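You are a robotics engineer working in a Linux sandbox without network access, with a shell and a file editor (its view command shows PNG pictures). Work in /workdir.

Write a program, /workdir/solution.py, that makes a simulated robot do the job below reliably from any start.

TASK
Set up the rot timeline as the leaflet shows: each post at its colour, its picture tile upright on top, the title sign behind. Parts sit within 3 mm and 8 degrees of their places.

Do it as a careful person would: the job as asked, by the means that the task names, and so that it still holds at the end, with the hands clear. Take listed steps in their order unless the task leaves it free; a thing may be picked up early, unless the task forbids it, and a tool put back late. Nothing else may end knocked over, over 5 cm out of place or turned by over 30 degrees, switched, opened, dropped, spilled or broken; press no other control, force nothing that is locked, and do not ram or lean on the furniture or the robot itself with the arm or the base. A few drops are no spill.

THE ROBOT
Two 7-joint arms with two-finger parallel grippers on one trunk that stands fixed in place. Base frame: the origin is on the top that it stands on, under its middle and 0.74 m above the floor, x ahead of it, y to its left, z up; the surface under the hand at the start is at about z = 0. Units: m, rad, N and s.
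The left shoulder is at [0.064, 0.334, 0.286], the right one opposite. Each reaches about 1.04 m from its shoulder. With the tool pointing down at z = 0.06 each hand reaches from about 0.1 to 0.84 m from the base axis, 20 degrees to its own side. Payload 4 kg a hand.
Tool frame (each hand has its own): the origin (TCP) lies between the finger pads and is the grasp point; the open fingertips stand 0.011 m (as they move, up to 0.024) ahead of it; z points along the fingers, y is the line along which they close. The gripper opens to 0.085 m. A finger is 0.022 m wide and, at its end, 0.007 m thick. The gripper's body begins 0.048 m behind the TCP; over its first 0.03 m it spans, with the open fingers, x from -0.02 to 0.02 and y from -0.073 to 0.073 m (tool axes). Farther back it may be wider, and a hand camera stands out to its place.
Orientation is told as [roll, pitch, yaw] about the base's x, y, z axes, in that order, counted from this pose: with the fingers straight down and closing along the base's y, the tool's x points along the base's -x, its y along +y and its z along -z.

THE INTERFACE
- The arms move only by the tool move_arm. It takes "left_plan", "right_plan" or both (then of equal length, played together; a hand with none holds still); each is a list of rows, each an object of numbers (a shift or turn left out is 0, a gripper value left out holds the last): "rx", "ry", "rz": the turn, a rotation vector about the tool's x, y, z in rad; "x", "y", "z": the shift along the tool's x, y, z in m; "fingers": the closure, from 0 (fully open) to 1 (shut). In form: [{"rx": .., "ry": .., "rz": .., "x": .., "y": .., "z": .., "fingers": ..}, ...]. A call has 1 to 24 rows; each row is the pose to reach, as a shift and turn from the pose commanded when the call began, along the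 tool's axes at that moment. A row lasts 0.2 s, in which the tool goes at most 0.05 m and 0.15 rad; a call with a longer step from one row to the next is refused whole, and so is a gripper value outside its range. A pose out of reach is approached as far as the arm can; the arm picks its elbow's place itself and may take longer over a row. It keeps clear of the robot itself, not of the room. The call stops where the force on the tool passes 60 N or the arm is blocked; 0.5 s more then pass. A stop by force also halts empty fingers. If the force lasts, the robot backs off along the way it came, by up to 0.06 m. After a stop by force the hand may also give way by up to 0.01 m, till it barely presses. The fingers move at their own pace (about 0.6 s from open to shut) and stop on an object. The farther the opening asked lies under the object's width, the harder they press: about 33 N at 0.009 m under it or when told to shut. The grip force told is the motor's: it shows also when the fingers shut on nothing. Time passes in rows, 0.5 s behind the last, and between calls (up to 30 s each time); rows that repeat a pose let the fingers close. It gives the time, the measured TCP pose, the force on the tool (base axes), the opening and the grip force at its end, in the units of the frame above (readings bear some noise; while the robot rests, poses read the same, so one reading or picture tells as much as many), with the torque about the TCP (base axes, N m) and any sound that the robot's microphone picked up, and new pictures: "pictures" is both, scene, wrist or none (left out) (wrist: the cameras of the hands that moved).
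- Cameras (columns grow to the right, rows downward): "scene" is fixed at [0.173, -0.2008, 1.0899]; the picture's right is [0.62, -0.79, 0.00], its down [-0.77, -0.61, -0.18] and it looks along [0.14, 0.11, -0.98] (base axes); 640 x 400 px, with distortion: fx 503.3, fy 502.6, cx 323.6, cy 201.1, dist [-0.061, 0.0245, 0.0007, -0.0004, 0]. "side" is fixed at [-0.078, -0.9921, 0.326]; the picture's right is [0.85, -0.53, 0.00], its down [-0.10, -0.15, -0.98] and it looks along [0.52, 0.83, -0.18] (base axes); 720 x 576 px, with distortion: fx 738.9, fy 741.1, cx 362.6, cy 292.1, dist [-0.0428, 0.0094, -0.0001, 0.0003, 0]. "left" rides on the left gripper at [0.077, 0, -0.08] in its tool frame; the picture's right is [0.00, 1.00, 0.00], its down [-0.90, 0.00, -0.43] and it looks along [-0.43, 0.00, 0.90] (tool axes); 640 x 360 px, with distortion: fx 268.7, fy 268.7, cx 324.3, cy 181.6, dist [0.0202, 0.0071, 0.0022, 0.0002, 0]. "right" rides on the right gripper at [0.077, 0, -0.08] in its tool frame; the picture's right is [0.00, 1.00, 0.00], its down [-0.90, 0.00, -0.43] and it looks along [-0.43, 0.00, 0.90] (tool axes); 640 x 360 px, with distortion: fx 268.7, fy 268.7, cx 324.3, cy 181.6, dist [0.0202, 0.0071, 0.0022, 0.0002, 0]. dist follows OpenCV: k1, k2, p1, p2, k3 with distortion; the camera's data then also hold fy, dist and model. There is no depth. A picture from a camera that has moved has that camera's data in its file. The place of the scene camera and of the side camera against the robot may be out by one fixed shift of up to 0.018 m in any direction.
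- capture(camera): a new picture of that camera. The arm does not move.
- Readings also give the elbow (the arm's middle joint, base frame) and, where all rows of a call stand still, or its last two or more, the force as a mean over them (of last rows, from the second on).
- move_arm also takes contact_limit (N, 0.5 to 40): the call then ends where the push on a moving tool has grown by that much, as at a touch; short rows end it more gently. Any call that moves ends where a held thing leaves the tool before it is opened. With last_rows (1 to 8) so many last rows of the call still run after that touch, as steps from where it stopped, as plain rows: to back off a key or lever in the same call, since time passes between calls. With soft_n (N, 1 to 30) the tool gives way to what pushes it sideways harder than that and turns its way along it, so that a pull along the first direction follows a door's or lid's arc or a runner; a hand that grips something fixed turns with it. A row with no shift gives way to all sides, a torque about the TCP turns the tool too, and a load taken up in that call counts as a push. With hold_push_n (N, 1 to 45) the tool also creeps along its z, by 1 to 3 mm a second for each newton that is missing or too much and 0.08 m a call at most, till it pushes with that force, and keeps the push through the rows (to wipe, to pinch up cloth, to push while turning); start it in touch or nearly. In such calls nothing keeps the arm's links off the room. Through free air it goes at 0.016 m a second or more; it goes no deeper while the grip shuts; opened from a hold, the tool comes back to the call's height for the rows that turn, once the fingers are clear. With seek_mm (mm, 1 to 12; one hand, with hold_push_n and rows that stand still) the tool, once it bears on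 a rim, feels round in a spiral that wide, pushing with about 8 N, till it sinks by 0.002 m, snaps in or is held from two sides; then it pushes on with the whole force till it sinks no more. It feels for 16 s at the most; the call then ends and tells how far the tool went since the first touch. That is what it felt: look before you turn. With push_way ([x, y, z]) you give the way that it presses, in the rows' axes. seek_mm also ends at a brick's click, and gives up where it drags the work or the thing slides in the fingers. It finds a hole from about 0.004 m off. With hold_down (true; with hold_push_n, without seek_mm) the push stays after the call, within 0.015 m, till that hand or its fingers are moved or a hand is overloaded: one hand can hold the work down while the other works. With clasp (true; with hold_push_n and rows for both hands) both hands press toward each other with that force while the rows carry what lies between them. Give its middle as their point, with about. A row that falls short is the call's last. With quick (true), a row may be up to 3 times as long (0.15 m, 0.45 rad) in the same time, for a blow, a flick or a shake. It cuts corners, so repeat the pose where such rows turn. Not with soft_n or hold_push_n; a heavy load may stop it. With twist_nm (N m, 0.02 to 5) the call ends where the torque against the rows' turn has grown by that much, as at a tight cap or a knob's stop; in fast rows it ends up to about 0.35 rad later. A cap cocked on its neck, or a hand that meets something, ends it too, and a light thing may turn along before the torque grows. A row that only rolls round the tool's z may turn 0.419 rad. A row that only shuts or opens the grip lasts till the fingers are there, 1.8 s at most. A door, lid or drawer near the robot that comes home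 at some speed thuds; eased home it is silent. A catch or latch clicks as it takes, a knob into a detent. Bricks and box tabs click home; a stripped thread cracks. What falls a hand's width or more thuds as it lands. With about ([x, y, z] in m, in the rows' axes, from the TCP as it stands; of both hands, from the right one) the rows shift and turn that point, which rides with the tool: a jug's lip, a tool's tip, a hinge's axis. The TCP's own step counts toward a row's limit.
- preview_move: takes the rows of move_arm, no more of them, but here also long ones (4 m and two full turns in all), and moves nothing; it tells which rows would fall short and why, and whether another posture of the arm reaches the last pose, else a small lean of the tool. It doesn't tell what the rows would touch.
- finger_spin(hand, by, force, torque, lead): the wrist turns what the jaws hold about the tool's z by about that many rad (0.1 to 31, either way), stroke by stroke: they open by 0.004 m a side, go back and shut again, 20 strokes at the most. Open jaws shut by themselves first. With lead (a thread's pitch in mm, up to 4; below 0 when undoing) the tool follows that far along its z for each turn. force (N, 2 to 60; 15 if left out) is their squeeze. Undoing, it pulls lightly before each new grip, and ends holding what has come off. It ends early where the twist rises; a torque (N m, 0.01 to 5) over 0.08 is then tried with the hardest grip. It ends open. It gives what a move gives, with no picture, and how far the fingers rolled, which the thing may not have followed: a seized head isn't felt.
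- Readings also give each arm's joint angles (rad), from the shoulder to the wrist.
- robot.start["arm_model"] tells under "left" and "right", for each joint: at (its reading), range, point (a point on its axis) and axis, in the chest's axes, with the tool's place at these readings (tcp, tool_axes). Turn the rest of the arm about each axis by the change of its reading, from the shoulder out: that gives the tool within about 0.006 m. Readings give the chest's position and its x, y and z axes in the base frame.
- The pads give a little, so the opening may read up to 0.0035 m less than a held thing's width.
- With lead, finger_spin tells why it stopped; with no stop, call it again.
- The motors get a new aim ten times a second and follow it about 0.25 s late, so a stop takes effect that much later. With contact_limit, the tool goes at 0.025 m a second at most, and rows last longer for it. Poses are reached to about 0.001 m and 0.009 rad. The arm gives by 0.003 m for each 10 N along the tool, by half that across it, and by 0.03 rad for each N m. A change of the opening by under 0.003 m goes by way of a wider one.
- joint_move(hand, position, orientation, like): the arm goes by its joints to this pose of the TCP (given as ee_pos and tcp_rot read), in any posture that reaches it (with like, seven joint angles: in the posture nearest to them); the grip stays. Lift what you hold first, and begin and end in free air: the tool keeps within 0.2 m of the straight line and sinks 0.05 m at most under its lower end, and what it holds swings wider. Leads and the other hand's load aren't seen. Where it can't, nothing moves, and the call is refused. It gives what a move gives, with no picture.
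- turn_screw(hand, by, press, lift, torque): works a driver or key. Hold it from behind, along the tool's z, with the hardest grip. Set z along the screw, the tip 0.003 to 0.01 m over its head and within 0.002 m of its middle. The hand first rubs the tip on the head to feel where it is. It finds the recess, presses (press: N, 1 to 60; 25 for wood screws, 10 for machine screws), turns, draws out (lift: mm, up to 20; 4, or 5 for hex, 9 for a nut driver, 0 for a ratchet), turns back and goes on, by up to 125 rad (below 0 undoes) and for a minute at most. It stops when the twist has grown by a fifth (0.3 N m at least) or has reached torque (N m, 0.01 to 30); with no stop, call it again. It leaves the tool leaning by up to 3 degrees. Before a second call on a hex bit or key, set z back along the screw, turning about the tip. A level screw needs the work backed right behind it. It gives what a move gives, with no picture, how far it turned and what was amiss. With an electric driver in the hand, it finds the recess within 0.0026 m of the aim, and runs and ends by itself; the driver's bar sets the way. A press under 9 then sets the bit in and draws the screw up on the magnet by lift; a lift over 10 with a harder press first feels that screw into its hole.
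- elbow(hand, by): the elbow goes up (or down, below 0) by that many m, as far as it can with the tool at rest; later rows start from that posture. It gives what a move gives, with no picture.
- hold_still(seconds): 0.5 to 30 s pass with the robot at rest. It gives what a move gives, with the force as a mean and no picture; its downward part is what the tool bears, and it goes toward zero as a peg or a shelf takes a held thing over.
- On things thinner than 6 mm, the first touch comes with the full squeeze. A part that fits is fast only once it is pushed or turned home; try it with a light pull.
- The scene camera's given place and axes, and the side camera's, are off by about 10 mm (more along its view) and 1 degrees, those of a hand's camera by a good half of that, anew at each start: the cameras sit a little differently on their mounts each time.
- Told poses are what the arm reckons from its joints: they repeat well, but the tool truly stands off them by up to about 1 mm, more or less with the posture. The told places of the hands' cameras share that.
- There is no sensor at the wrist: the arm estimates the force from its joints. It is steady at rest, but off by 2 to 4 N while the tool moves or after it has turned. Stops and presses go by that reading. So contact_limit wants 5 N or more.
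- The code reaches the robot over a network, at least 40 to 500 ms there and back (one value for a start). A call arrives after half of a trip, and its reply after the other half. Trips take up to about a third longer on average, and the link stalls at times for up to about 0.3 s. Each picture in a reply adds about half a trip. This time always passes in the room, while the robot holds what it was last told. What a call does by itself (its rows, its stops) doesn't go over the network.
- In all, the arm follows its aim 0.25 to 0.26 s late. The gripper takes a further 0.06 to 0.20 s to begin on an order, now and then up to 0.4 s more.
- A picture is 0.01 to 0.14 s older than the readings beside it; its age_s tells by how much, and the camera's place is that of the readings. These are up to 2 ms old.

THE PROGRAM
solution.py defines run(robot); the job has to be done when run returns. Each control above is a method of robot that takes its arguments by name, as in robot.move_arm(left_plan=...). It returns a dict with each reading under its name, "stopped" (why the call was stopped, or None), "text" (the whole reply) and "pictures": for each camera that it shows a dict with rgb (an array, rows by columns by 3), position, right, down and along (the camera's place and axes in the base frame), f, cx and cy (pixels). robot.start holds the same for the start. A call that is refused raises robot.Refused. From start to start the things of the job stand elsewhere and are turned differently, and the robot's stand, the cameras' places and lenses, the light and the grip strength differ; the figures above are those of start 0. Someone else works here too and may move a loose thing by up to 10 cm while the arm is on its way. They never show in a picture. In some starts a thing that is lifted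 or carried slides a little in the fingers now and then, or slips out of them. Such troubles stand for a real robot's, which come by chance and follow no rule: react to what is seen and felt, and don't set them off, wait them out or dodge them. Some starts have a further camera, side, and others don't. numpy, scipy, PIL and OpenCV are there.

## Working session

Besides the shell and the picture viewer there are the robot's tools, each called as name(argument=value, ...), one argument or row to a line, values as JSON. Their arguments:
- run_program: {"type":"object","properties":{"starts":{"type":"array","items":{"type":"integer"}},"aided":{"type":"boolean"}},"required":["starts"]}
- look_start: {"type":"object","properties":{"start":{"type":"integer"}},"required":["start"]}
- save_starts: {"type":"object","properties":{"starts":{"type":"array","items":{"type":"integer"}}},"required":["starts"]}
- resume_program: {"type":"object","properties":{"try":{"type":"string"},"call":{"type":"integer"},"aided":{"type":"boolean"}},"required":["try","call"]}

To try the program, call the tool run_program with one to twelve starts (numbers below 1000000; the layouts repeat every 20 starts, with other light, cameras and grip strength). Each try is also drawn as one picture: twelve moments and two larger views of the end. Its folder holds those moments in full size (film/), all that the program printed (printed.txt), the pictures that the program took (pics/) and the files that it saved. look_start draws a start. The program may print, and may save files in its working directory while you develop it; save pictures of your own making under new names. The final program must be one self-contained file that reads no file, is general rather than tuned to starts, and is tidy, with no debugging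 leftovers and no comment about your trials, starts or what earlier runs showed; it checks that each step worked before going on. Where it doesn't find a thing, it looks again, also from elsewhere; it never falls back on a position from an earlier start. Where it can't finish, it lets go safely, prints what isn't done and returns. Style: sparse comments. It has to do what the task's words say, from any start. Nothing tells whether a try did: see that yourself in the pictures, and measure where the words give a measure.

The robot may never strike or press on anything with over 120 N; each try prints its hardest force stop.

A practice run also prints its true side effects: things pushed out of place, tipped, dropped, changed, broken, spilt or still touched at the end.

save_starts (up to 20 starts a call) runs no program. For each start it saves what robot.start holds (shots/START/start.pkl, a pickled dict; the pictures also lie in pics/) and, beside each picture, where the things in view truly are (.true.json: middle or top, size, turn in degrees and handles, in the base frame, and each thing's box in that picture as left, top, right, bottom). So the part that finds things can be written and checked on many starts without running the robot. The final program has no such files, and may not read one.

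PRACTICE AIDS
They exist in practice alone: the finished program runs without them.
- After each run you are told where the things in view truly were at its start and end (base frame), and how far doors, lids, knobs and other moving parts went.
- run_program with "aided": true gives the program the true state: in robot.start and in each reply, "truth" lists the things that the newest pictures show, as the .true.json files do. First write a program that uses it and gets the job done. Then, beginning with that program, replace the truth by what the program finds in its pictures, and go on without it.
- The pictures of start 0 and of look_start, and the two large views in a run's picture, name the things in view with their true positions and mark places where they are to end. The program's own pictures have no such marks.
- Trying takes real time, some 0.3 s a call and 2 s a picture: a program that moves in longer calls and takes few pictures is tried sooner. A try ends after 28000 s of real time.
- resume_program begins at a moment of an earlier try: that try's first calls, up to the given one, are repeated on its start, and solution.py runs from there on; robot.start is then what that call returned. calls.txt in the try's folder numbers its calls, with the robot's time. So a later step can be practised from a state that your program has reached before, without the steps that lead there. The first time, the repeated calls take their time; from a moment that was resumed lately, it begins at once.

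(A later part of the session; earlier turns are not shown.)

```bash
cd /workdir && cat src/c_arm.py src/d_job.py
```

```text
# ---------------------------------------------------------------- arms

DOWN = spun(y=np.pi)
CEILING = 245


def pointing(yaw, x, y, z):
    return at(x, y, z) @ spun(z=yaw * DEG) @ DOWN


def raised(pose, z):
    return at(z=z - pose[2, 3]) @ pose


class Arm:
    def __init__(self, robot, side):
        self.robot, self.side, self.sign = robot, side, 1 if side == 'left' else -1
        self.shoulder = np.array([60, 330 * self.sign, 286])
        self.rest = pointing(90, 290, 570 * self.sign, 220)
        self.mount, self.gains = np.eye(4), 1
        self.held = self.grip = self.span = None
        self.read(robot.start)

    def read(self, reply):
        turn = Rotation.from_euler('xyz', reply[self.side + '_tcp_rot']).as_rotvec()
        self.pose = frame(1000 * np.array(reply[self.side + '_ee_pos']), turn) @ DOWN
        self.width = 1000 * reply[self.side + '_opening']
        self.joints = reply[self.side + '_joint angles']
        if self.held:
            part = self.held
            part.pose = self.pose @ self.grip
            if self.width < 0.6 * self.span or 'left the tool' in (reply['stopped'] or ''):
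                self.held, part.lost = None, True
                raise Trouble(f'the {part.name} slipped out')
        return reply

    def body(self):
        return hand_body(self.width, self.pose)

    def look(self):
        picture = self.robot.capture(camera=self.side)['pictures'][self.side]
        return View(picture, self.mount, self.body(), self.gains)

    def wrist(self, pose):
        return (pose @ at(z=-309.5))[:3, 3] - self.shoulder

    def attitude(self, pose):
        """The tool's lean from straight down, its yaw, and how far that turns the last joint from its middle."""
        axis = np.cross([0, 0, -1], pose[:3, 2])
        lean = axis / (norm(axis) + 1e-9) * np.arctan2(norm(axis), -pose[2, 2])
        middle = np.pi + np.arctan2(*self.wrist(pose)[1::-1])
        twist = wrap(turn_of(frame(turn=-lean) @ pose @ DOWN)[2] - middle)
        return lean, middle + twist, twist

    def reaches(self, pose):
        wrist = self.wrist(pose)
        return 246 < norm(wrist) < 700 and wrist[0] > 70 and abs(self.attitude(pose)[2]) < 152 * DEG

    def path(self, start, goal, step):
        (lean, yaw, _), (last_lean, last_yaw, _) = self.attitude(start), self.attitude(goal)
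        swing = wrap(last_yaw - yaw) if abs(wrap(last_yaw - yaw)) < 0.3 else last_yaw - yaw
        way = goal[:3, 3] - start[:3, 3]
        count = int(max(norm(way) / step, (norm(last_lean - lean) + abs(swing)) / 0.13)) + 1
        t = np.arange(1, count + 1)[:, None] / count
        return (frame(start[:3, 3] + t * way, lean + t * (last_lean - lean))
                @ frame(0 * t * way, (yaw + t * swing) * [0, 0, 1]) @ DOWN)

    def play(self, rows, **options):
        return self.read(self.robot.move_arm(**{self.side + '_plan': rows}, **options))['stopped']

    def go(self, goal, step=35, touch=None, turning=True):
        """Moves straight to a pose. With touch (N) it ends at a contact, and tells whether there was one."""
        options = {'contact_limit': touch} if touch else {}
        for _ in range(6):
            steps = inv(self.pose) @ self.path(self.pose, goal, step)
            rows = np.c_[steps[:, :3, 3] / 1000, turn_of(steps) * turning][:24].tolist()
            stopped = self.play([dict(zip(('x', 'y', 'z', 'rx', 'ry', 'rz'), row)) for row in rows], **options)
            if stopped and touch:
                return True
            if stopped:
                raise Trouble(f'the {self.side} arm was stopped: {stopped}')
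            if len(steps) <= 24:
                return False

    def shift(self, way, step=20, touch=None):
        return self.go(at(*way) @ self.pose, step, touch, turning=False)

    def open(self, width):
        self.play([{'fingers': 1 - min(width, 85) / 85}])

    def unfold(self):
        """Brings the arm into its elbow-up posture, out on its own side."""
        x, y, z = self.pose[:3, 3]
        self.shift((min(330 - x, 0), 0, np.clip(z, 220, 280) - z), 35)
        place = np.array([310, 330 * self.sign, 220])
        self.shift(place - self.pose[:3, 3], 35)
        self.read(self.robot.elbow(hand=self.side, by=0.3))
        self.read(self.robot.joint_move(hand=self.side, position=(place / 1000).tolist(), orientation=[0, 0, np.pi / 2],
                                        like=[0, 0, 0, 2.2, 0, 0.94, self.sign * np.pi / 2]))
        self.go(self.rest)


# ---------------------------------------------------------------- the job

LANE = 110
NUDGES = [(0, 0), (0, 0.8), (0, -0.8), (0.8, 0), (-0.8, 0), (0.8, 0.8), (-0.8, -0.8), (-0.8, 0.8), (0.8, -0.8),
          (0, 1.6), (0, -1.6), (1.6, 0), (-1.6, 0)]
SHOWS = {'post': 0.45, 'tile': 0.15, 'sign': 0.4}


def top_grips(part):
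    """Tool poses, in the part's frame, that hold its two faces from above."""
    height = part.tall + {'post': 2, 'tile': 1, 'sign': -6}[part.kind]
    return [pointing(yaw, 0, 0, height) for yaw in (90, 270)]


def other_grips(part):
    """(use, tool pose in the part's frame, width held) for a part that does not stand upright."""
    x, y, z = np.eye(3)

    def grip(point, way, closing, span, deep):
        for side in (closing, -closing):
            yield axes(np.cross(side, way), side, way, np.array(point) + way * (deep - fingertips(span))), span

    grips = []
    for s in (1, -1):
        if part.kind == 'tile':
            grips += [('pass', *g) for g in grip((0, 0, 20), s * x, y, 40, 1.2)]
            grips += [('lay', *g) for g in grip((0, 0, 20), s * x, z, 40, 1.2)]
            grips += [('lay', *g) for way in (y, z) for g in grip((0, 0, 20), s * way, x, 3, -4)]
        if part.kind == 'post':
            for height in np.arange(part.tall - 38, 9, -14):
                grips += [('pass', *g) for g in grip((0, 0, height), s * x, y, 14, 5)]
                grips += [('lay', *g) for g in grip((0, 0, height), s * y, x, 14, 5)]
            grips += [('lay', *g) for g in grip((0, 0, part.tall - 8), s * x, y, 48, 5)]
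            grips += [('lay', *g) for g in grip((0, 14 * s, part.tall - 8), -s * y, x, 14, 8)]
            grips += [('lay', *g) for g in grip((0, 0, 0), z, (x if s > 0 else y), 14, 20)]
    return grips


class Job:
    def __init__(self, robot):
        self.robot = robot
        self.left, self.right = self.arms = Arm(robot, 'left'), Arm(robot, 'right')
        self.posts = [Part('post', i) for i in range(6)]
        self.tiles = [Part('tile', i) for i in range(6)]
        self.sign = Part('sign')
        self.parts = self.posts + self.tiles + [self.sign]
        self.base = Body(BASE, None, BASE_MARKS)
        self.board = Body(TABLE + BOARD)
        self.leaflet = Body(LEAFLET)
        self.done = set()

    # -------- what is where

    def around(self, *left_out):
        parts = [p for p in self.parts if p.pose is not None and not p.lost and p not in left_out]
        return [b for b in (self.board, self.base, self.leaflet) if b not in left_out] + parts

    def seat(self, part):
        if part.kind == 'post':
            return self.base.pose @ at(0, STATIONS[part.index], BASE_TOP - part.depth)
        if part.kind == 'sign':
            return self.base.pose @ at(*SIGN_SLOT, BASE_TOP - part.depth)
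        post = self.posts[part.index]
        return self.facing(post.pose) @ at(z=post.tall - part.depth)

    def facing(self, pose):
        """Of a part's two like ways round, the one that agrees with the base."""
        return pose if pose[:3, 0] @ self.base.pose[:3, 0] > 0 else pose @ spun(z=np.pi)

    def evidence(self, part, views):
        label = Body([BASE_MARKS[6 + part.index]], self.base.pose)
        twins = [p for p in self.around(part)[3:] if p.index == part.index or (p is self.sign and part.index == 5)]
        return Evidence(part, views, [label] + twins)

    # -------- moving clear of things

    def other(self, arm):
        return self.right if arm is self.left else self.left

    def clearance(self, arm, poses, width, bodies):
        hand = hand_body(width)
        gaps = [hand.gap(body, poses).min() for body in bodies]
        if arm.held:
            gaps += [arm.held.gap(body, poses @ arm.grip).min() for body in bodies]
        return min(gaps)

    def travel(self, arm, goal, via=()):
        """Goes to a pose by way of some points, each leg at the lowest height that clears everything."""
        bodies = self.around(arm.held) + [self.other(arm).body()]
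        for stop in [at(*(point - goal[:2, 3]), -goal[2, 3]) @ goal for point in via] + [goal]:
            for z in np.arange(min(max(arm.pose[2, 3], stop[2, 3]), CEILING), CEILING + 1, 6):
                start, end = raised(arm.pose, z), raised(stop, z)
                if self.clearance(arm, np.r_[[start], arm.path(start, end, 8)], arm.width, bodies) > 6:
                    break
            else:
                raise Trouble(f'no clear way for the {arm.side} hand')
            for pose in (start, end):
                self.move(arm, pose)
        self.move(arm, goal)

    def move(self, arm, goal):
        for _ in range(3):
            off = inv(arm.pose) @ goal
            if norm(off[:3, 3]) < 2.5 and norm(turn_of(off)) < 0.04:
                return
            arm.go(goal)
        raise Trouble(f'the {arm.side} arm falls short')

    def park(self, arm):
        if norm((arm.pose - arm.rest)[:3, 3]) > 20:
            self.travel(arm, arm.rest)
        if abs(arm.joints[0]) > 2.1 or abs(arm.joints[2]) > 1.3:
            arm.unfold()

    def nearest(self, point):
        return self.left if point[1] > 0 else self.right

    def use(self, arm):
        self.park(self.other(arm))
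        return arm

    def watch(self, arm, point, yaw, distance, aside=(0, 0, 0)):
        """A picture of a point from above, as near as the things round it allow."""
        self.use(arm)
        turned = spun(z=yaw * DEG + turn_of(self.board.pose)[2]) @ DOWN
        for far in np.arange(distance, distance + 200, 10):
            goal = at(*(np.array(point) + aside)) @ turned @ at(0.22 * far - 77, 0, 80 - far)
            goal = raised(goal, min(goal[2, 3], CEILING))
            while norm(arm.wrist(goal)) < 250 or arm.wrist(goal)[0] < 110:
                goal = at(x=5) @ goal
            if self.clearance(arm, goal, arm.width, self.around()) > 12:
                break
        self.travel(arm, goal)
        return arm.look()

    # -------- getting to know the table

    def find_base(self):
        scene = View(self.robot.capture(camera='scene')['pictures']['scene'])
        score, pose = spot_base(scene, at(350), 400, range(-90, 91, 3), 4)
        for arm, y in ((self.left, 200), (self.left, 0), (self.right, -200)):
            if score > 0.7:
                break
            arm.go(pointing(90, 300, y, CEILING))
            score, pose = spot_base(arm.look(), at(300, y), 300, range(-90, 91, 3), 4)
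            arm.go(arm.rest)
        if score <= 0.7:
            raise Trouble('the base is not to be seen')
        self.base.pose = self.board.pose = self.leaflet.pose = pose

    def calibrate(self, arm):
        """Finds how the hand's camera sits, and the base's exact pose, from three sides."""
        for lift in (0, 20):
            views, sightings = [], []
            for yaw, x, y in [(90, 20, 110), (90, 20, -60)][::arm.sign] + [(180, 0, 0)]:
                self.use(arm).go(self.board.pose @ pointing(yaw, x, y, 170 + lift))
                view = arm.look()
                base = Body(BASE, spot_base(view, self.base.pose, 50, range(-5, 6), 2)[1], BASE_MARKS)
                align([view], base, [], (3, 3, 7), 1, (0, 0, BASE_TOP))
                if align([view], base, [], 2, 0.5, (0, 0, BASE_TOP)) > 0.6:
                    views.append(view)
                    sightings.append(base.pose)
            if len(views) == 3:
                mount, pose, miss = hand_eye(views, sightings)
                if miss < 1:
                    arm.mount, arm.gains = mount, 1
                    views[2].pose = views[2].told @ mount
                    arm.gains = balance(views[2], pose)
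                    self.base.pose = self.board.pose = self.leaflet.pose = pose
                    return
        raise Trouble(f'the {arm.side} camera does not make out the base')

    def survey(self, arm, parts, sites, stops):
        """Tells which part stands at which site of a rack."""
        views = []
        for stop in stops:
            self.travel(self.use(arm), self.board.pose @ pointing(90, *stop))
            views.append(arm.look())
        sites = np.array([self.board.pose @ at(*site) for site in sites])
        jitter = frame(RNG.normal(size=(100, 3)) * [1.5, 1.5, 0.5])
        scores = np.array([Evidence(part, views).rate(np.concatenate(sites[:, None] @ jitter)) for part in parts])
        scores = scores.reshape(len(parts), len(sites), -1).max(2)
        for i, j in zip(*linear_sum_assignment(-scores)):
            parts[i].pose = sites[j]
        return scores

    def begin(self):
        for arm in (self.right, self.left):
            arm.unfold()
            arm.open(18)
        self.find_base()
        self.calibrate(self.right)
        self.sign.pose = self.board.pose @ at(*SIGN_SITE)
        self.survey(self.right, self.tiles, TILE_SITES, [(135, -300, 160), (25, -300, 160)])
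        self.calibrate(self.left)
        self.survey(self.left, self.posts, POST_SITES, [(85, 265, 200)])

    # -------- looking at a part

    def sight(self, arm, part):
        """Measures an upright part where it is thought to be; False if it is not there."""
        part.pose = self.facing(part.pose)
        aside = {'post': 0, 'tile': 65, 'sign': -50}[part.kind]
        if part.kind == 'tile' and (inv(self.board.pose) @ part.pose)[0, 3] > 85:
            aside = -aside
        view = self.watch(arm, part.point(part.tall), 90, 125, aside * self.board.pose[:3, 0])
        others = self.around(part)
        share = align([view], part, others, (1.5, 1.5, 0.7), (1, 2.5, 1), (0, 0, 5))
        if share < 0.5 or Evidence(part, [view]).rate(part.pose[None])[0] < SHOWS[part.kind]:
            return False
        if part.kind == 'tile' and part.picture is None:
            part.picture = tile_picture(view, part.pose, others)
        return True

    def find(self, part):
        """Searches for a part, first round the place where it was last known."""
        part.lost = True
        last = part.point(part.tall / 2)
        spots = apply(self.board.pose, sheet([40, 160], np.arange(-420, 421, 140)).reshape(-1, 3))
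        for spot in [last, *spots[np.argsort(norm(spots - last, axis=1))]]:
            spot, arm = np.r_[spot[:2], 20], self.nearest(spot)
            arm.open(10)
            evidence = self.evidence(part, [self.watch(arm, spot, yaw, 270) for yaw in (90, 180, 260)])
            poses = np.concatenate([resting_poses(part, spot, 140, self.around()[:2], 80000),
                                    resting_poses(part, spot, 100, self.around(self.leaflet), 20000)])
            poses = poses[np.argsort(-evidence.rate(poses, 2))[:400]]
            for _ in range(3):
                near = norm((poses - poses[0]) @ [0, 0, part.tall / 2, 1], axis=1) < 35
                pose, score = evidence.climb(poses[near][:60], 4, 10, 6)
                if score > 0.6 * SHOWS[part.kind] and self.examine(part, pose):
                    return
                poses = poses[~near]
                if not len(poses):
                    break
        raise Trouble(f'the {part.name} is not to be found')

    def examine(self, part, pose):
        """Measures a part in any attitude from three sides; False if it is not there."""
        part.pose = pose
        middle = part.point(part.tall / 2)
        arm, others = self.nearest(middle), self.around(part)
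        views = [self.watch(arm, middle, yaw, 170, aside) for yaw, aside in
                 ((260, (-20, 0, 0)), (180, (20, 0, 0)), (90, (-20, 0, 0)))]
        evidence = self.evidence(part, views)
        part.pose, score = evidence.climb(pose[None], 5, 20, 9)
        pivot = (0, 0, part.tall / 2)
        align(views, part, others, 2, 4, pivot)
        if align(views, part, others, 1, 2, pivot) < 0.5 or score < SHOWS[part.kind]:
            return False
        if part.kind == 'tile' and part.picture is not None:
            turns = [part.pose @ at(z=20) @ spun(x=k * np.pi / 2) @ at(z=-20) for k in range(4)]
            facing = [v for v in views if abs(apply(inv(part.pose), v.pose[None, :3, 3])[0, 0]) > 35]
            part.pose = max(turns, key=lambda t: sum(likeness(part.picture, tile_picture(v, t, others)) for v in facing))
        part.lost = False
        return True

    # -------- handling

    def choose_grip(self, part):
        """The best arm and grip for a part as it is now: (arm, use, tool pose, grip, width held, opening)."""
        grips = [('place', grip, part.thick) for grip in top_grips(part)] + other_grips(part)
        others, choices = self.around(part), []
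        for (use, grip, span), arm in itertools.product(grips, self.arms):
            for swing, lean in [(0, 0), (0, 1.2), (0, 2.4)] + [(a, 0) for a in (20, -20, 40, -40) if use == 'lay']:
                tips = at(z=fingertips(span) - 3)
                turned = grip @ tips @ spun(y=swing * DEG) @ inv(tips) @ at(z=-abs(swing) / 8)
                tool = at(*part.point(0)) @ spun(y=lean * DEG) @ at(*-part.point(0)) @ part.pose @ turned
                slant, _, twist = arm.attitude(tool)
                if norm(slant) > 55 * DEG or not arm.reaches(tool):
                    continue
                for spare in (16, 8):
                    way_in = tool @ frame(np.arange(0, -41, -10)[:, None] * [0, 0, 1])
                    ground = self.clearance(arm, way_in, span + spare, others[:3])
                    room = self.clearance(arm, way_in, span + spare, others[3:])
                    cost = ({'place': 0, 'pass': 60, 'lay': 150}[use] + norm(slant) / DEG + abs(swing) + 2 * lean
                            + 30 * (arm is not self.nearest(tool[:3, 3])) + 5 * abs(twist + 1) + (16 - spare)
                            + 4 * max(0, 4 - room) + 20 * max(0, -ground))
                    if room > 0.5 and ground > -2:
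                        choices.append((cost, arm, use, tool, inv(turned), span, span + spare))
        if not choices:
            raise Trouble(f'no grip on the {part.name} is free')
        return min(choices, key=lambda choice: choice[0])[1:]

    def seize(self, arm, part, tool, grip, span):
        """Closes the fingers on a part and checks that they hold it."""
        arm.open(0)
        if abs(arm.width - span) > 1 + span / 10:
            arm.open(span + 16)
            raise Trouble(f'the grip on the {part.name} is not right')
        off = inv(arm.pose) @ tool
        arm.held, arm.span = part, span
        arm.grip = frame(off[:3, 3] * [1, 0, 1], turn_of(off) * [0, 1, 0]) @ grip

    def let_go(self, arm, spare=12, back=40):
        arm.held = None
        arm.open(arm.span + spare)
        arm.shift(-back * arm.pose[:3, 2])

    def pick(self, part):
        """Lifts a part; returns the arm that holds it and what that grip is good for."""
        if part.lost or part.pose[2, 2] < 0.98 or not self.sight(self.nearest(part.point(0)), part):
            self.find(part)
        arm, use, tool, grip, span, opening = self.choose_grip(part)
        self.use(arm).open(opening)
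        self.travel(arm, tool @ at(z=-40))
        flat = span == 40
        arm.go(tool @ at(z=-8 * flat - 3), 3, touch=10)
        if flat:
            arm.shift(14 * tool[:3, 2], 1, touch=5)
            tool = tool @ at(z=(inv(tool) @ arm.pose)[2, 3] + 0.5)
        else:
            arm.go(tool, 3, touch=10)
        if norm((arm.pose - tool)[:3, 3]) > 4:
            raise Trouble(f'the hand met something on its way to the {part.name}')
        self.seize(arm, part, tool, grip, span)
        arm.shift((0, 0, 24), 8)
        return arm, use

    def hand_over(self, giver):
        """Passes a part that was lifted lying down to the other hand, which takes it by its top."""
        part, taker = giver.held, self.other(giver)
        across = np.array([0, -giver.sign, 0])
        way, up = (across - [0, 0, 1]) / 2 ** 0.5, (across + [0, 0, 1]) / 2 ** 0.5
        own = inv(giver.grip)[:3, 2] * [1, 1, 0]
        own /= norm(own)
        pose = (self.board.pose @ axes(way, up, np.cross(way, up), (LANE + 20, 0, 120))
                @ inv(axes(own, (0, 0, 1), np.cross(own, (0, 0, 1)), (0, 0, part.tall))))
        self.travel(giver, pose @ inv(giver.grip))
        grip = min(top_grips(part), key=lambda g: abs(taker.attitude(part.pose @ g)[2]))
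        tool = part.pose @ grip
        taker.open(part.thick + 16)
        self.travel(taker, tool @ at(z=-60))
        giver.open(0)
        taker.go(tool @ at(z=-4), 3, touch=8)
        taker.go(tool, 3, touch=8)
        self.seize(taker, part, tool, inv(grip), part.thick)
        self.let_go(giver, 14, 60)
        self.park(giver)
        return taker

    def lay_down(self, arm):
        """Puts a part on the open board, as flat as the grip allows, for a better grip."""
        part = arm.held
        tool_way, face = inv(arm.grip)[:3, 2], np.array([1.0, 0, 0])
        face *= 1 if face @ tool_way > 0 else -1
        apart = np.arccos(np.clip(face @ tool_way, -1, 1))
        axis = np.cross(tool_way, face)
        down = Rotation.from_rotvec(axis / (norm(axis) + 1e-9) * min(apart, 40 * DEG)).apply(tool_way)
        tilted = frame(turn=Rotation.align_vectors([[0, 0, -1]], [down])[0].as_rotvec()) @ at(z=-part.tall / 2)
        choices = []
        for yaw, y in itertools.product(range(0, 360, 30), (0, 80, -80)):
            pose = self.board.pose @ at(LANE + 15, y) @ spun(z=yaw * DEG) @ tilted
            pose = at(z=BOARD_TOP + 12 - apply(pose, part.corners())[..., 2].min()) @ pose
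            tool = pose @ inv(arm.grip)
            if arm.reaches(tool) and self.clearance(arm, tool, arm.width, self.around(part)) > 4:
                choices.append((abs(y) / 100 + abs(pose[0, 2]) + abs(arm.attitude(tool)[2]) / 10, tool))
        if not choices:
            raise Trouble(f'no room to lay the {part.name} down')
        self.travel(arm, min(choices, key=lambda choice: choice[0])[1])
        arm.shift((0, 0, -18), 1.5, touch=5)
        self.let_go(arm, 30)
        part.lost = True

    def aim(self, arm, part):
        """Carries a part to its seat, and measures both there."""
        hover = self.seat(part) @ at(0, 25 * (part.kind == 'tile'), part.depth + 26)
        if abs(arm.attitude(hover @ inv(arm.grip))[2] + 1) > abs(arm.attitude(hover @ spun(z=np.pi) @ inv(arm.grip))[2] + 1):
            arm.grip = arm.grip @ spun(z=np.pi)
        here, there = apply(inv(self.board.pose), np.array([arm.pose[:3, 3], hover[:3, 3]]))
        lane = 85 if abs(here[1]) > 200 and part is not self.sign else LANE
        via = apply(self.board.pose, np.array([(lane, here[1], 0), (LANE, there[1], 0)]))[:, :2]
        self.travel(arm, hover @ inv(arm.grip), via if abs(here[1] - there[1]) > 60 else ())
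        view = arm.look()
        align([view], part, [], (0.5, 0.4, 4), (0.25, 0.3, 0.2), (0, 0, part.tall - 10))
        arm.grip = inv(arm.pose) @ part.pose
        if part.kind == 'tile':
            holder = self.posts[part.index]
            share = align([view], holder, self.around(holder), (1.5, 1.5, 0.6), (0.3, 0.3, 2), (0, 0, holder.tall))
        else:
            share = align([view], self.base, self.around(self.base), (1.5, 1.5, 0.6), (0.1, 0.1, 0.3),
                          (0, there[1], BASE_TOP))
        if share < 0.5:
            raise Trouble(f'the seat of the {part.name} is not where it was')

    def insert(self, arm, part):
        self.aim(arm, part)
        rim = self.seat(part) @ at(z=part.depth)
        rim = frame(rim[:3, 3], turn_of(rim) * [0, 0, 1])
        self.travel(arm, rim @ at(z=14) @ inv(arm.grip))
        for x, y in NUDGES:
            for height in (7, 3):
                arm.go(rim @ at(x, y, height) @ inv(arm.grip))
            arm.go(rim @ at(x, y, -part.depth - 4) @ inv(arm.grip), 1.5, touch=6, turning=False)
            sunk = rim[2, 3] - part.pose[2, 3]
            if sunk > 3.5:
                if sunk < part.depth - 1.5:
                    arm.shift((0, 0, sunk - part.depth - 3), 1.5, touch=10)
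                return self.let_go(arm)
            arm.shift((0, 0, 10 + sunk))
        raise Trouble(f'the {part.name} does not go in')

    def sits(self, arm, part):
        if not self.sight(arm, part):
            return False
        off = inv(self.seat(part) @ at(z=part.tall / 2)) @ part.pose @ at(z=part.tall / 2)
        return norm(off[:3, 3]) < 2.6 and norm(turn_of(off)) < 7 * DEG

    def set_up(self, part):
        for _ in range(8):
            try:
                arm, use = self.pick(part)
                if use == 'lay':
                    self.lay_down(arm)
                    continue
                if use == 'pass':
                    arm = self.hand_over(arm)
                self.insert(arm, part)
                if self.sits(arm, part):
                    return True
                print(f'the {part.name} does not sit right; setting it again')
            except Trouble as trouble:
                print(trouble)
                self.withdraw()
        return False

    def withdraw(self):
        for arm in self.arms:
            if arm.held:
                arm.shift((0, 0, 20))
                self.lay_down(arm)
            elif norm((arm.pose - arm.rest)[:3, 3]) > 20:
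                arm.shift(-30 * arm.pose[:3, 2])


def run(robot):
    job = Job(robot)
    job.begin()
    for part in job.parts:
        if not job.set_up(part):
            print(f'not done: {part.name}')
            break
    for arm in job.arms:
        job.park(arm)
```

```bash
cd /workdir && cat dev/build.sh dev/harness.py dev/fake.py dev/lib.py
```

```text
#!/bin/bash
# build.sh            -> clean solution ; build.sh dev [exp.py] -> with harness
cd /workdir; cat src/*.py > solution.py
if [ "$1" = dev ]; then cat dev/harness.py $2 >> solution.py; fi
python3 -c "import ast;ast.parse(open('/workdir/solution.py').read())"; wc -l solution.py


# ================================================================ DEV HARNESS (not part of the solution)
import pickle, time, traceback, sys
np.set_printoptions(precision=2, suppress=True, linewidth=200)
_TIL=['apple core','carton','shirt','tin can','bottle','cracked cup']
class _Rec:
    def __init__(s,robot):
        s.r=robot; s.Refused=robot.Refused; s.start=robot.start; s.f=open('log.pkl','wb'); s.n=0; s.truth={}; s.t=0; s.keep('start',{},robot.start)
    def keep(s,name,kw,r):
        d=dict(r); d['pictures']={k:{**p,'rgb':cv2.imencode('.webp',np.ascontiguousarray(p['rgb']),[cv2.IMWRITE_WEBP_QUALITY,101])[1]} for k,p in (r.get('pictures') or {}).items()}
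        pickle.dump((name,kw,d),s.f); s.f.flush(); s.note(r)
    def note(s,r):
        s.t=r.get('time_s',s.t)
        if r.get('pictures'): s.truth={t['name']:t for t in r.get('truth') or []}
    def __getattr__(s,name):
        def call(**kw):
            r=getattr(s.r,name)(**kw); s.n+=1; s.keep(name,kw,r); return r
        return call
_R=None
_DBG=None
def _p(*a): print(f'[{_R.n} {_R.t:.0f}]',*a,file=_DBG,flush=True)
def _true(part):
    t=_R.truth.get(_TIL[part.index]+' tile' if part.kind=='tile' else part.name)
    return t and f"true d={np.array(t['centre'])*1000-part.point(part.tall/2)} yaw {t.get('yaw')} tilt {t.get('tilt')}"
def _wrap(owner,name,after=None,before=None):
    f=getattr(owner,name) if owner else globals()[name]
    def g(*a,**k):
        b=before and before(*a,**k); r=f(*a,**k)
        if after: after(r,b,*a,**k)
        return r
    setattr(owner,name,g) if owner else globals().__setitem__(name,g)
def _al(r,b,views,body,others,shift,turn,pivot=(0,0,0)):
    D=inv(b@at(*pivot))@body.pose@at(*pivot)
    _p('   align',getattr(body,'name','base'),f'q {r:.2f}',D[:3,3],turn_of(D)/DEG,_true(body) if isinstance(body,Part) else '')
_wrap(None,'align',_al,lambda v,b,*a,**k:b.pose.copy())
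def _go(r,b,arm,goal,step=35,touch=None,turning=True):
    e=arm.pose[:3,3]-goal[:3,3]; a=turn_of(arm.pose@inv(goal))*1000
    _p('      go',arm.side[0],goal[:3,3].round(1),'err',e.round(1),a.round(0),'touch' if r else '','q',np.array(arm.joints).round(1),'w',round(arm.width,1))
_wrap(Arm,'go',_go)
_wrap(Arm,'open',lambda r,b,arm,w:_p('      open',arm.side[0],w,'->',round(arm.width,1)))
_wrap(None,'hand_eye',lambda r,b,*a:_p('mount',r[0][:3,3],turn_of(r[0])/DEG,'base',r[1][:2,3],round(turn_of(r[1])[2]/DEG,2),'rms',round(r[2],2)))
_wrap(None,'spot_base',lambda r,b,*a:_p('   spot',round(r[0],2),r[1][:2,3]))
_wrap(Job,'survey',lambda r,b,*a:_p('survey\n',r))
_wrap(Evidence,'climb',lambda r,b,e,*a:_p('   climb',round(r[1],2),(r[0]@at(z=e.part.tall/2))[:3,3],'up',r[0][:3,2],'n',r[0][:3,0]))
_wrap(Evidence,'rate',lambda r,b,e,poses,*a:len(poses)==1 and _p('   rate',r))
_wrap(None,'likeness',lambda r,b,*a:_p('   likeness',round(float(r),2)))
_wrap(Job,'choose_grip',lambda r,b,*a:_p('grip',r[0].side,r[1],r[2][:3,3],r[2][:3,2],r[4:]))
for _n in 'set_up pick find examine hand_over lay_down insert sits withdraw'.split():
    _wrap(Job,_n,(lambda n:lambda r,b,*a:n in('sits','examine','set_up') and _p(n,'->',r))(_n),(lambda n:lambda j,*a:_p('==',n,*[getattr(x,'name',getattr(x,'side','')) for x in a]))(_n))
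_T0=Trouble.__init__
def _ti(s,m): _T0(s,m); _p('TROUBLE',m)
Trouble.__init__=_ti
_run=run
def run(robot):
    global _R,_DBG
    off=type(robot).__name__ in('Fake','Replay'); _DBG=robot.out if off else open('debug.txt','w')
    _R=robot if off else _Rec(robot); t=time.process_time()
    try: globals().get('experiment',_run)(_R)
    except Exception: traceback.print_exc(file=sys.stdout)
    print('cpu',round(time.process_time()-t),'calls',_R.n,'time',_R.t)
"""crude kinematic stand-in for logic tests"""
from lib import *
CAM=axes([0,1,0],[-.9022,0,-.4313],[-.4313,0,.9022],[77,0,-80])
WOOD=(215,175,115)
def holed(x,y,lx,ly,lo,hi,hx,hy,hw,hl,d):
    a,b=np.array(block(x,y,lx,ly,lo,hi)); c,e=np.array(block(hx,hy,hw,hl,hi-d,hi))
    return [[a,[b[0],b[1],c[2]]],[a,[c[0],b[1],hi]],[[e[0],a[1],lo],b],[a,[b[0],c[1],hi]],[[a[0],e[1],lo],b]]
class Refused(Exception): pass
class Fake:
    Refused=Refused
    def __init__(s,seed,drop=None,out=sys.stdout,yaw=0):
        s.g=g=np.random.default_rng(seed); s.out=out; s.n=0; s.t=0; s.truth={}; s.drop=drop or {}; s.hits=[]
        s.K=K=at(g.choice([240,290]),g.choice([-110,-60,-10,40,90]))@spun(z=yaw*DEG)
        s.parts=[Part('post',i) for i in range(6)]+[Part('tile',i) for i in range(6)]+[Part('sign')]
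        for p,site in zip(s.parts,[POST_SITES[k] for k in(1,0,2,3,5,4)]+[TILE_SITES[k] for k in(4,0,5,1,3,2)]+[SIGN_SITE]):
            p.pose=K@at(*site); p.solid=Body(holed(0,0,14,48,p.tall-16,p.tall,0,0,4,41,10)+[block(0,0,14,14,0,p.tall-16)] if p.kind=='post' else p.boxes)
        s.board=Body(TABLE+BOARD,K); s.base=Body(BASE,K); s.leaf=Body(LEAFLET[:1],K)
        b=[]
        for y in STATIONS: b+=holed(-10,y,66,56,8,30,0,y,15,15,14)
        s.solid=Body(b+holed(33,0,20,350,8,30,33,105,4,121,14)+TABLE+BOARD[:1]+[block(x,y,120,180,0,11) for x,y in((85,295),(85,-295))],K); s.racks=Body(BOARD[1:],K)
        s.T={'left':pointing(0,375,-22,280),'right':pointing(0,205,-637,331)}; s.w={'left':85,'right':85}; s.held={'left':None,'right':None}; s.run={'left':0,'right':0}
        s.mount={k:frame(g.normal(size=3)*[3,3,6],g.normal(size=3)*.5*DEG) for k in s.T}; s.start=s.reply()
    def reply(s,stopped=None):
        s.n+=1; s.t+=1; r={'stopped':stopped,'text':'','time_s':s.t}
        for k,T in s.T.items(): r.update({k+'_ee_pos':(T[:3,3]/1000).round(4),k+'_tcp_rot':Rotation.from_matrix((T@DOWN)[:3,:3]).as_euler('xyz').round(3),k+'_opening':s.w[k]/1000,k+'_joint angles':[0]*7,k+'_force':[0,0,0]})
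        return r
    def elbow(s,**k): return s.reply()
    def hold_still(s,**k): return s.reply()
    def joint_move(s,hand,position,orientation,like): s.T[hand]=frame(1000*np.array(position),Rotation.from_euler('xyz',orientation).as_rotvec())@DOWN; return s.reply()
    def touch(s,k,T):
        o='left' if k=='right' else 'right'; h=s.held[k]; H=hand_body(s.w[k]); ob=[]
        for p in s.parts:
            p.solid.pose=p.pose; p.solid.name=p.name
            if not(h and p is h[0]) and norm(p.pose[:3,3]-T[:3,3])<330: ob.append(p.solid)
        oh=hand_body(s.w[o],s.T[o]); oh.name='other hand'
        for b in ob+[s.solid,s.racks,oh]:
            if H.gap(b,T)[0]<-.05: return 'hand/'+getattr(b,'name','ground')
        if h:
            for b in ob+[s.solid]:
                if h[0].solid.gap(b,T@h[1])[0]<-.3: return 'part/'+getattr(b,'name','ground')
    def fall(s,p,wild=0):
        c=p.point(p.tall/2); up=p.pose[:3,2]
        if not wild and up[2]>.99 and p.solid.gap(s.solid,at(z=-3)@p.pose)[0]<0 or not wild and any(up[2]>.99 and p.solid.gap(q.solid,at(z=-3)@p.pose)[0]<0 for q in s.parts[:6] if q is not p): return
        for _ in range(500):
            yaw=s.g.uniform(-np.pi,np.pi) if wild else np.arctan2(up[1],up[0]); u=s.g.random()
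            P=at(*(c[:2]+s.g.normal(size=2)*(35 if wild else 3+_/5)),60)@spun(z=yaw)@spun(y=0 if wild and p.kind=='post' and u<.15 else np.pi/2)@at(z=-p.tall/2)
            if wild and s.g.random()<.5: P=P@spun(z=np.pi)
            pts=apply(P,p.points); h=np.maximum(s.board.height(pts[:,:2]),s.base.height(pts[:,:2]))
            if np.mean(h==h.max())<.65: continue
            P[2,3]+=h.max()-pts[:,2].min()+.2
            if all(p.gap(q,P)[0]>0 for q in s.parts if q is not p) and p.gap(s.leaf,P)[0]>0: p.pose=P; print('FAKE fell',p.name,(inv(s.K)@P@at(z=p.tall/2))[:3,3],P[:3,2],file=s.out); return
    def fingers(s,k,w):
        T=s.T[k]; h=s.held[k]
        if h:
            if w>s.w[k]+1:
                s.held[k]=None; s.w[k]=w
                if not any(x and x[0] is h[0] for x in s.held.values()): s.fall(h[0])
            return
        if w<s.w[k]:
            for p in s.parts:
                G=inv(T)@p.pose; tip=fingertips(14); P=apply(G,np.vstack([sheet(np.arange(a[0],b[0]+.1,(b[0]-a[0])/2),np.linspace(a[1],b[1],20)).reshape(-1,3)+[0,0,z] for a,b in p.boxes for z in np.linspace(a[2],b[2],25)]))
                P=P[(abs(P[:,0])<11)&(P[:,2]<fingertips(min(s.w[k],40 if p.kind=='tile' and abs(G[1,0])<.5 else 14)))&(P[:,2]>-14)&(abs(P[:,1])<s.w[k]/2+.1)]
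                if len(P)>3 and np.ptp(P[:,1])>w:
                    j=abs(G[1,:3]).argmax(); R=frame(turn=Rotation.align_vectors([[0,np.sign(G[1,j]),0]],[G[:3,j]])[0].as_rotvec()); c=P.mean(0)
                    P=apply(at(*c)@R@at(*-c),P); G=at(y=-(P[:,1].max()+P[:,1].min())/2)@at(*c)@R@at(*-c)@G
                    s.held[k]=(p,G); p.pose=T@G; s.w[k]=np.ptp(P[:,1]); s.run[k]=0; return
        s.w[k]=w
    def move_arm(s,left_plan=None,right_plan=None,contact_limit=None):
        k='left' if left_plan else 'right'; rows=left_plan or right_plan; T0=s.T[k]; last=np.eye(4); assert len(rows)<=24
        for r in rows:
            D=frame([1000*r.get(a,0) for a in'xyz'],[r.get(a,0) for a in('rx','ry','rz')]); d=inv(last)@D; last=D
            assert norm(d[:3,3])<=50 and norm(turn_of(d))<=.15,d
            if 'fingers' in r: s.fingers(k,85*(1-r['fingers']))
            n=int(norm(d[:3,3])/(.4 if contact_limit else 12))+1
            for _ in range(n):
                T=s.T[k]@frame(d[:3,3]/n,turn_of(d)/n) if _<n-1 else T0@D; hit=norm(d-np.eye(4))>1e-6 and s.touch(k,T)
                if hit and T[2,3]<s.T[k][2,3]+1e-3 or hit and 'ground' not in hit:
                    if not contact_limit or 'hand/' in hit and 'ground' not in hit: s.hits.append((s.n,hit)); print('FAKE HIT',hit,file=s.out)
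                    return s.reply('force')
                s.run[k]+=norm((T-s.T[k])[:3,3]); s.T[k]=T; h=s.held[k]
                if h:
                    h[0].pose=T@h[1]
                    if s.drop.get(h[0].name) and s.run[k]>s.drop[h[0].name][0]:
                        s.drop[h[0].name].pop(0); s.held[k]=None; s.w[k]=0; s.fall(h[0],1); return s.reply('the held thing left the tool')
        return s.reply()
    def paint(s,b,i,P,ax):
        c=np.zeros(P.shape,np.float32); x,y,z=P.T; ins=lambda m:(abs(x-(m[0][0]+m[1][0])/2)<(m[1][0]-m[0][0])/2)&(abs(y-(m[0][1]+m[1][1])/2)<(m[1][1]-m[0][1])/2)&(ax==2)
        if b is s.board: c[:]=(150,152,150) if i==0 else WOOD; c*=(1+.04*np.sin(x/4))[:,None]
        elif b is s.leaf: c[:]=(220,215,205)
        elif b is s.base:
            c[:]=BROWN
            for m,ink in zip([block(-28,0,27,336,0,0)]+BASE_MARKS,[(225,215,200)]+[(55,30,12)]*6+list(PAINTS)+[(55,30,12)]): c[ins(m)]=ink
        elif not isinstance(b,Part): c[:]=20
        elif b.kind=='post': c[:]=PAINTS[b.index]; c[ins(block(0,0,4,41,0,0))&(z>b.tall-1)]*=.35
        else:
            c[:]=(215,210,195); f=ax==0; y=y*np.sign(x)
            if b.kind=='sign': c[f]=(120,180,190); c[f&(z<42)]=(50,130,40); c[f&(z>88)&(z<130)&(abs(y)<55)]=(225,220,215)
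            else: c[f]=PAINTS[b.index]; c[f&(abs(y)<16.5)&(abs(z-20)<16.5)]=(225,220,220); c[f&(abs(y-1)<(31-z)/2.5)&(z>11)]=(90,150,160)
        return c
    def capture(s,camera):
        s.n+=1
        if camera=='scene': told=axes([.62,-.79,0],[-.77,-.61,-.18],[.14,.11,-.98],[173,-201,1090]); T=told@frame([5,-8,6],[.01,0,.01]); f,W,H=503,640,400
        else: told=s.T[camera]@CAM; T=told@s.mount[camera]; f,W,H=268.7,640,360
        u,v=np.meshgrid(np.arange(2*W)/2-.25,np.arange(2*H)/2-.25); D=np.float32(np.dstack([(u-W/2)/f,(v-H/2)/f,0*u+1])); im=np.full(D.shape,120,np.float32); Z=np.full(u.shape,1e9,np.float32)
        hands=[Body(hand_body(s.w[k]).boxes[[0,1,2,4,5,6] if k==camera else slice(None)],s.T[k]) for k in s.T]
        for b in [s.board,s.base,s.leaf]+s.parts+hands:
            M=inv(b.pose)@T
            for i,(box,c) in enumerate(zip(b.boxes,b.corners())):
                q=apply(inv(M),c)
                if q[:,2].max()<1: continue
                if q[:,2].min()<1: sl=np.s_[:,:]
                else:
                    p=2*(q[:,:2]/q[:,2:]*f+[W/2,H/2]); a=np.clip(p.min(0)-2,0,[2*W,2*H]).astype(int); e=np.clip(p.max(0)+3,0,[2*W,2*H]).astype(int); sl=np.s_[a[1]:e[1],a[0]:e[0]]
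                if q[:,2].min()<1 and b in hands or not D[sl].size: continue
                d=np.moveaxis(D[sl]@np.float32(M[:3,:3].T)+np.float32(1e-7),-1,0); t0=np.float32(box[0]-M[:3,3])[:,None,None]/d; t1=np.float32(box[1]-M[:3,3])[:,None,None]/d; lo=np.minimum(t0,t1); t=lo.max(0); ok=(t<np.maximum(t0,t1).min(0))&(t>0)&(t<Z[sl])
                if not ok.any(): continue
                ax=lo[:,ok].argmax(0); P=M[:3,3]+(d[:,ok]*t[ok]).T; shade=.62+.38*abs(b.pose[2,:3])+.08*abs(b.pose[0,:3])
                im[sl][ok]=s.paint(b,i,P,ax)*shade[ax][:,None]; Z[sl][ok]=t[ok]
        im=cv2.GaussianBlur(cv2.resize(im,(W,H),interpolation=cv2.INTER_AREA),(0,0),.7)+s.g.normal(0,2.5,(H,W,3))
        s.last=np.uint8(im.clip(0,255)); s.truth={(['apple core','carton','shirt','tin can','bottle','cracked cup'][p.index]+' tile' if p.kind=='tile' else p.name):{'centre':p.point(p.tall/2)/1000} for p in s.parts}
        return {'pictures':{camera:dict(rgb=s.last,position=told[:3,3]/1000,right=told[:3,0],down=told[:3,1],along=told[:3,2],f=f,cx=W/2,cy=H/2)}}
    def score(s):
        bad=[]
        for p in s.parts:
            t=s.K@(at(0,STATIONS[p.index],16) if p.kind=='post' else at(33,105,16) if p.kind=='sign' else at(0,STATIONS[p.index],54+14*p.index))
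            if norm((p.pose-t)[:3,3])>3 or p.pose[2,2]<.99: bad.append(p.name)
        return bad
def play(seed,drop=None,only=None,yaw=0):
    G={}; exec(compile(lib_src+open('/workdir/dev/harness.py').read(),'/workdir/dev/_all.py','exec'),G)
    F=Fake(seed,drop,open(f'/tmp/fake{seed}.txt','w'),yaw)
    if only:
        def experiment(robot):
            job=G['Job'](robot); job.begin()
            for p in job.parts:
                if p.name in only: print(p.name,job.set_up(p))
        G['experiment']=experiment
    G['run'](F); print('seed',seed,F.K[:2,3],'bad',[b for b in F.score() if not only or b in only],'hits',F.hits); return F
import lib; lib_src=lib._src
if __name__=='__main__':
    F=play(int(sys.argv[1]),*map(eval,sys.argv[2:])); save([F.last],1)
import glob,pickle,sys,os
_src=''.join(open(f).read() for f in sorted(glob.glob('/workdir/src/*.py')))
open('/workdir/dev/_all.py','w').write(_src)
exec(compile(_src,'/workdir/dev/_all.py','exec'))
np.set_printoptions(precision=2,suppress=True,linewidth=160)
def tool_of(r,side):
    T=frame(1000*np.array(r[side+'_ee_pos']),Rotation.from_euler('xyz',r[side+'_tcp_rot']).as_rotvec())
    return T@spun(y=np.pi)
def draw(v,bodies,others=(),s=2,all_=False):
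    im=cv2.resize(np.clip(v.image,0,255).astype(np.uint8),None,fx=s,fy=s,interpolation=cv2.INTER_CUBIC)
    for b in bodies:
        if not len(b.points): P=apply(b.pose,outline(b.boxes,1.5)[0]); ok=np.ones(len(P),bool)&(apply(inv(v.pose),P)[:,2]>5)
        else: P=apply(b.pose,b.points); ok=v.sees(P,[*bodies,*others])
        for u in v.project(P[ok]):
            if abs(u).max()<3000: cv2.circle(im,tuple(np.rint(((u+0.5)*s-0.5)*16).astype(int).tolist()),12,(0,255,255),-1,cv2.LINE_AA,4)
    return im
def save(ims,cols=2,out='pics/a.png'):
    ims=list(ims); h=max(i.shape[0] for i in ims); w=max(i.shape[1] for i in ims)
    ims=[np.pad(i,((0,h-i.shape[0]),(0,w-i.shape[1]),(0,0))) for i in ims]
    while len(ims)%cols: ims.append(ims[0]*0)
    cv2.imwrite('/workdir/'+out,np.vstack([np.hstack(ims[i:i+cols]) for i in range(0,len(ims),cols)])[:,:,::-1])
def ortho(v,T,ra,rb,res,ax=(0,1)):
    A,B=np.meshgrid(np.arange(*ra,res),np.arange(*rb,res)); P=np.zeros(A.shape+(3,)); P[...,ax[0]]=A; P[...,ax[1]]=B
    return v.sample(v.project(apply(T,P)))
```

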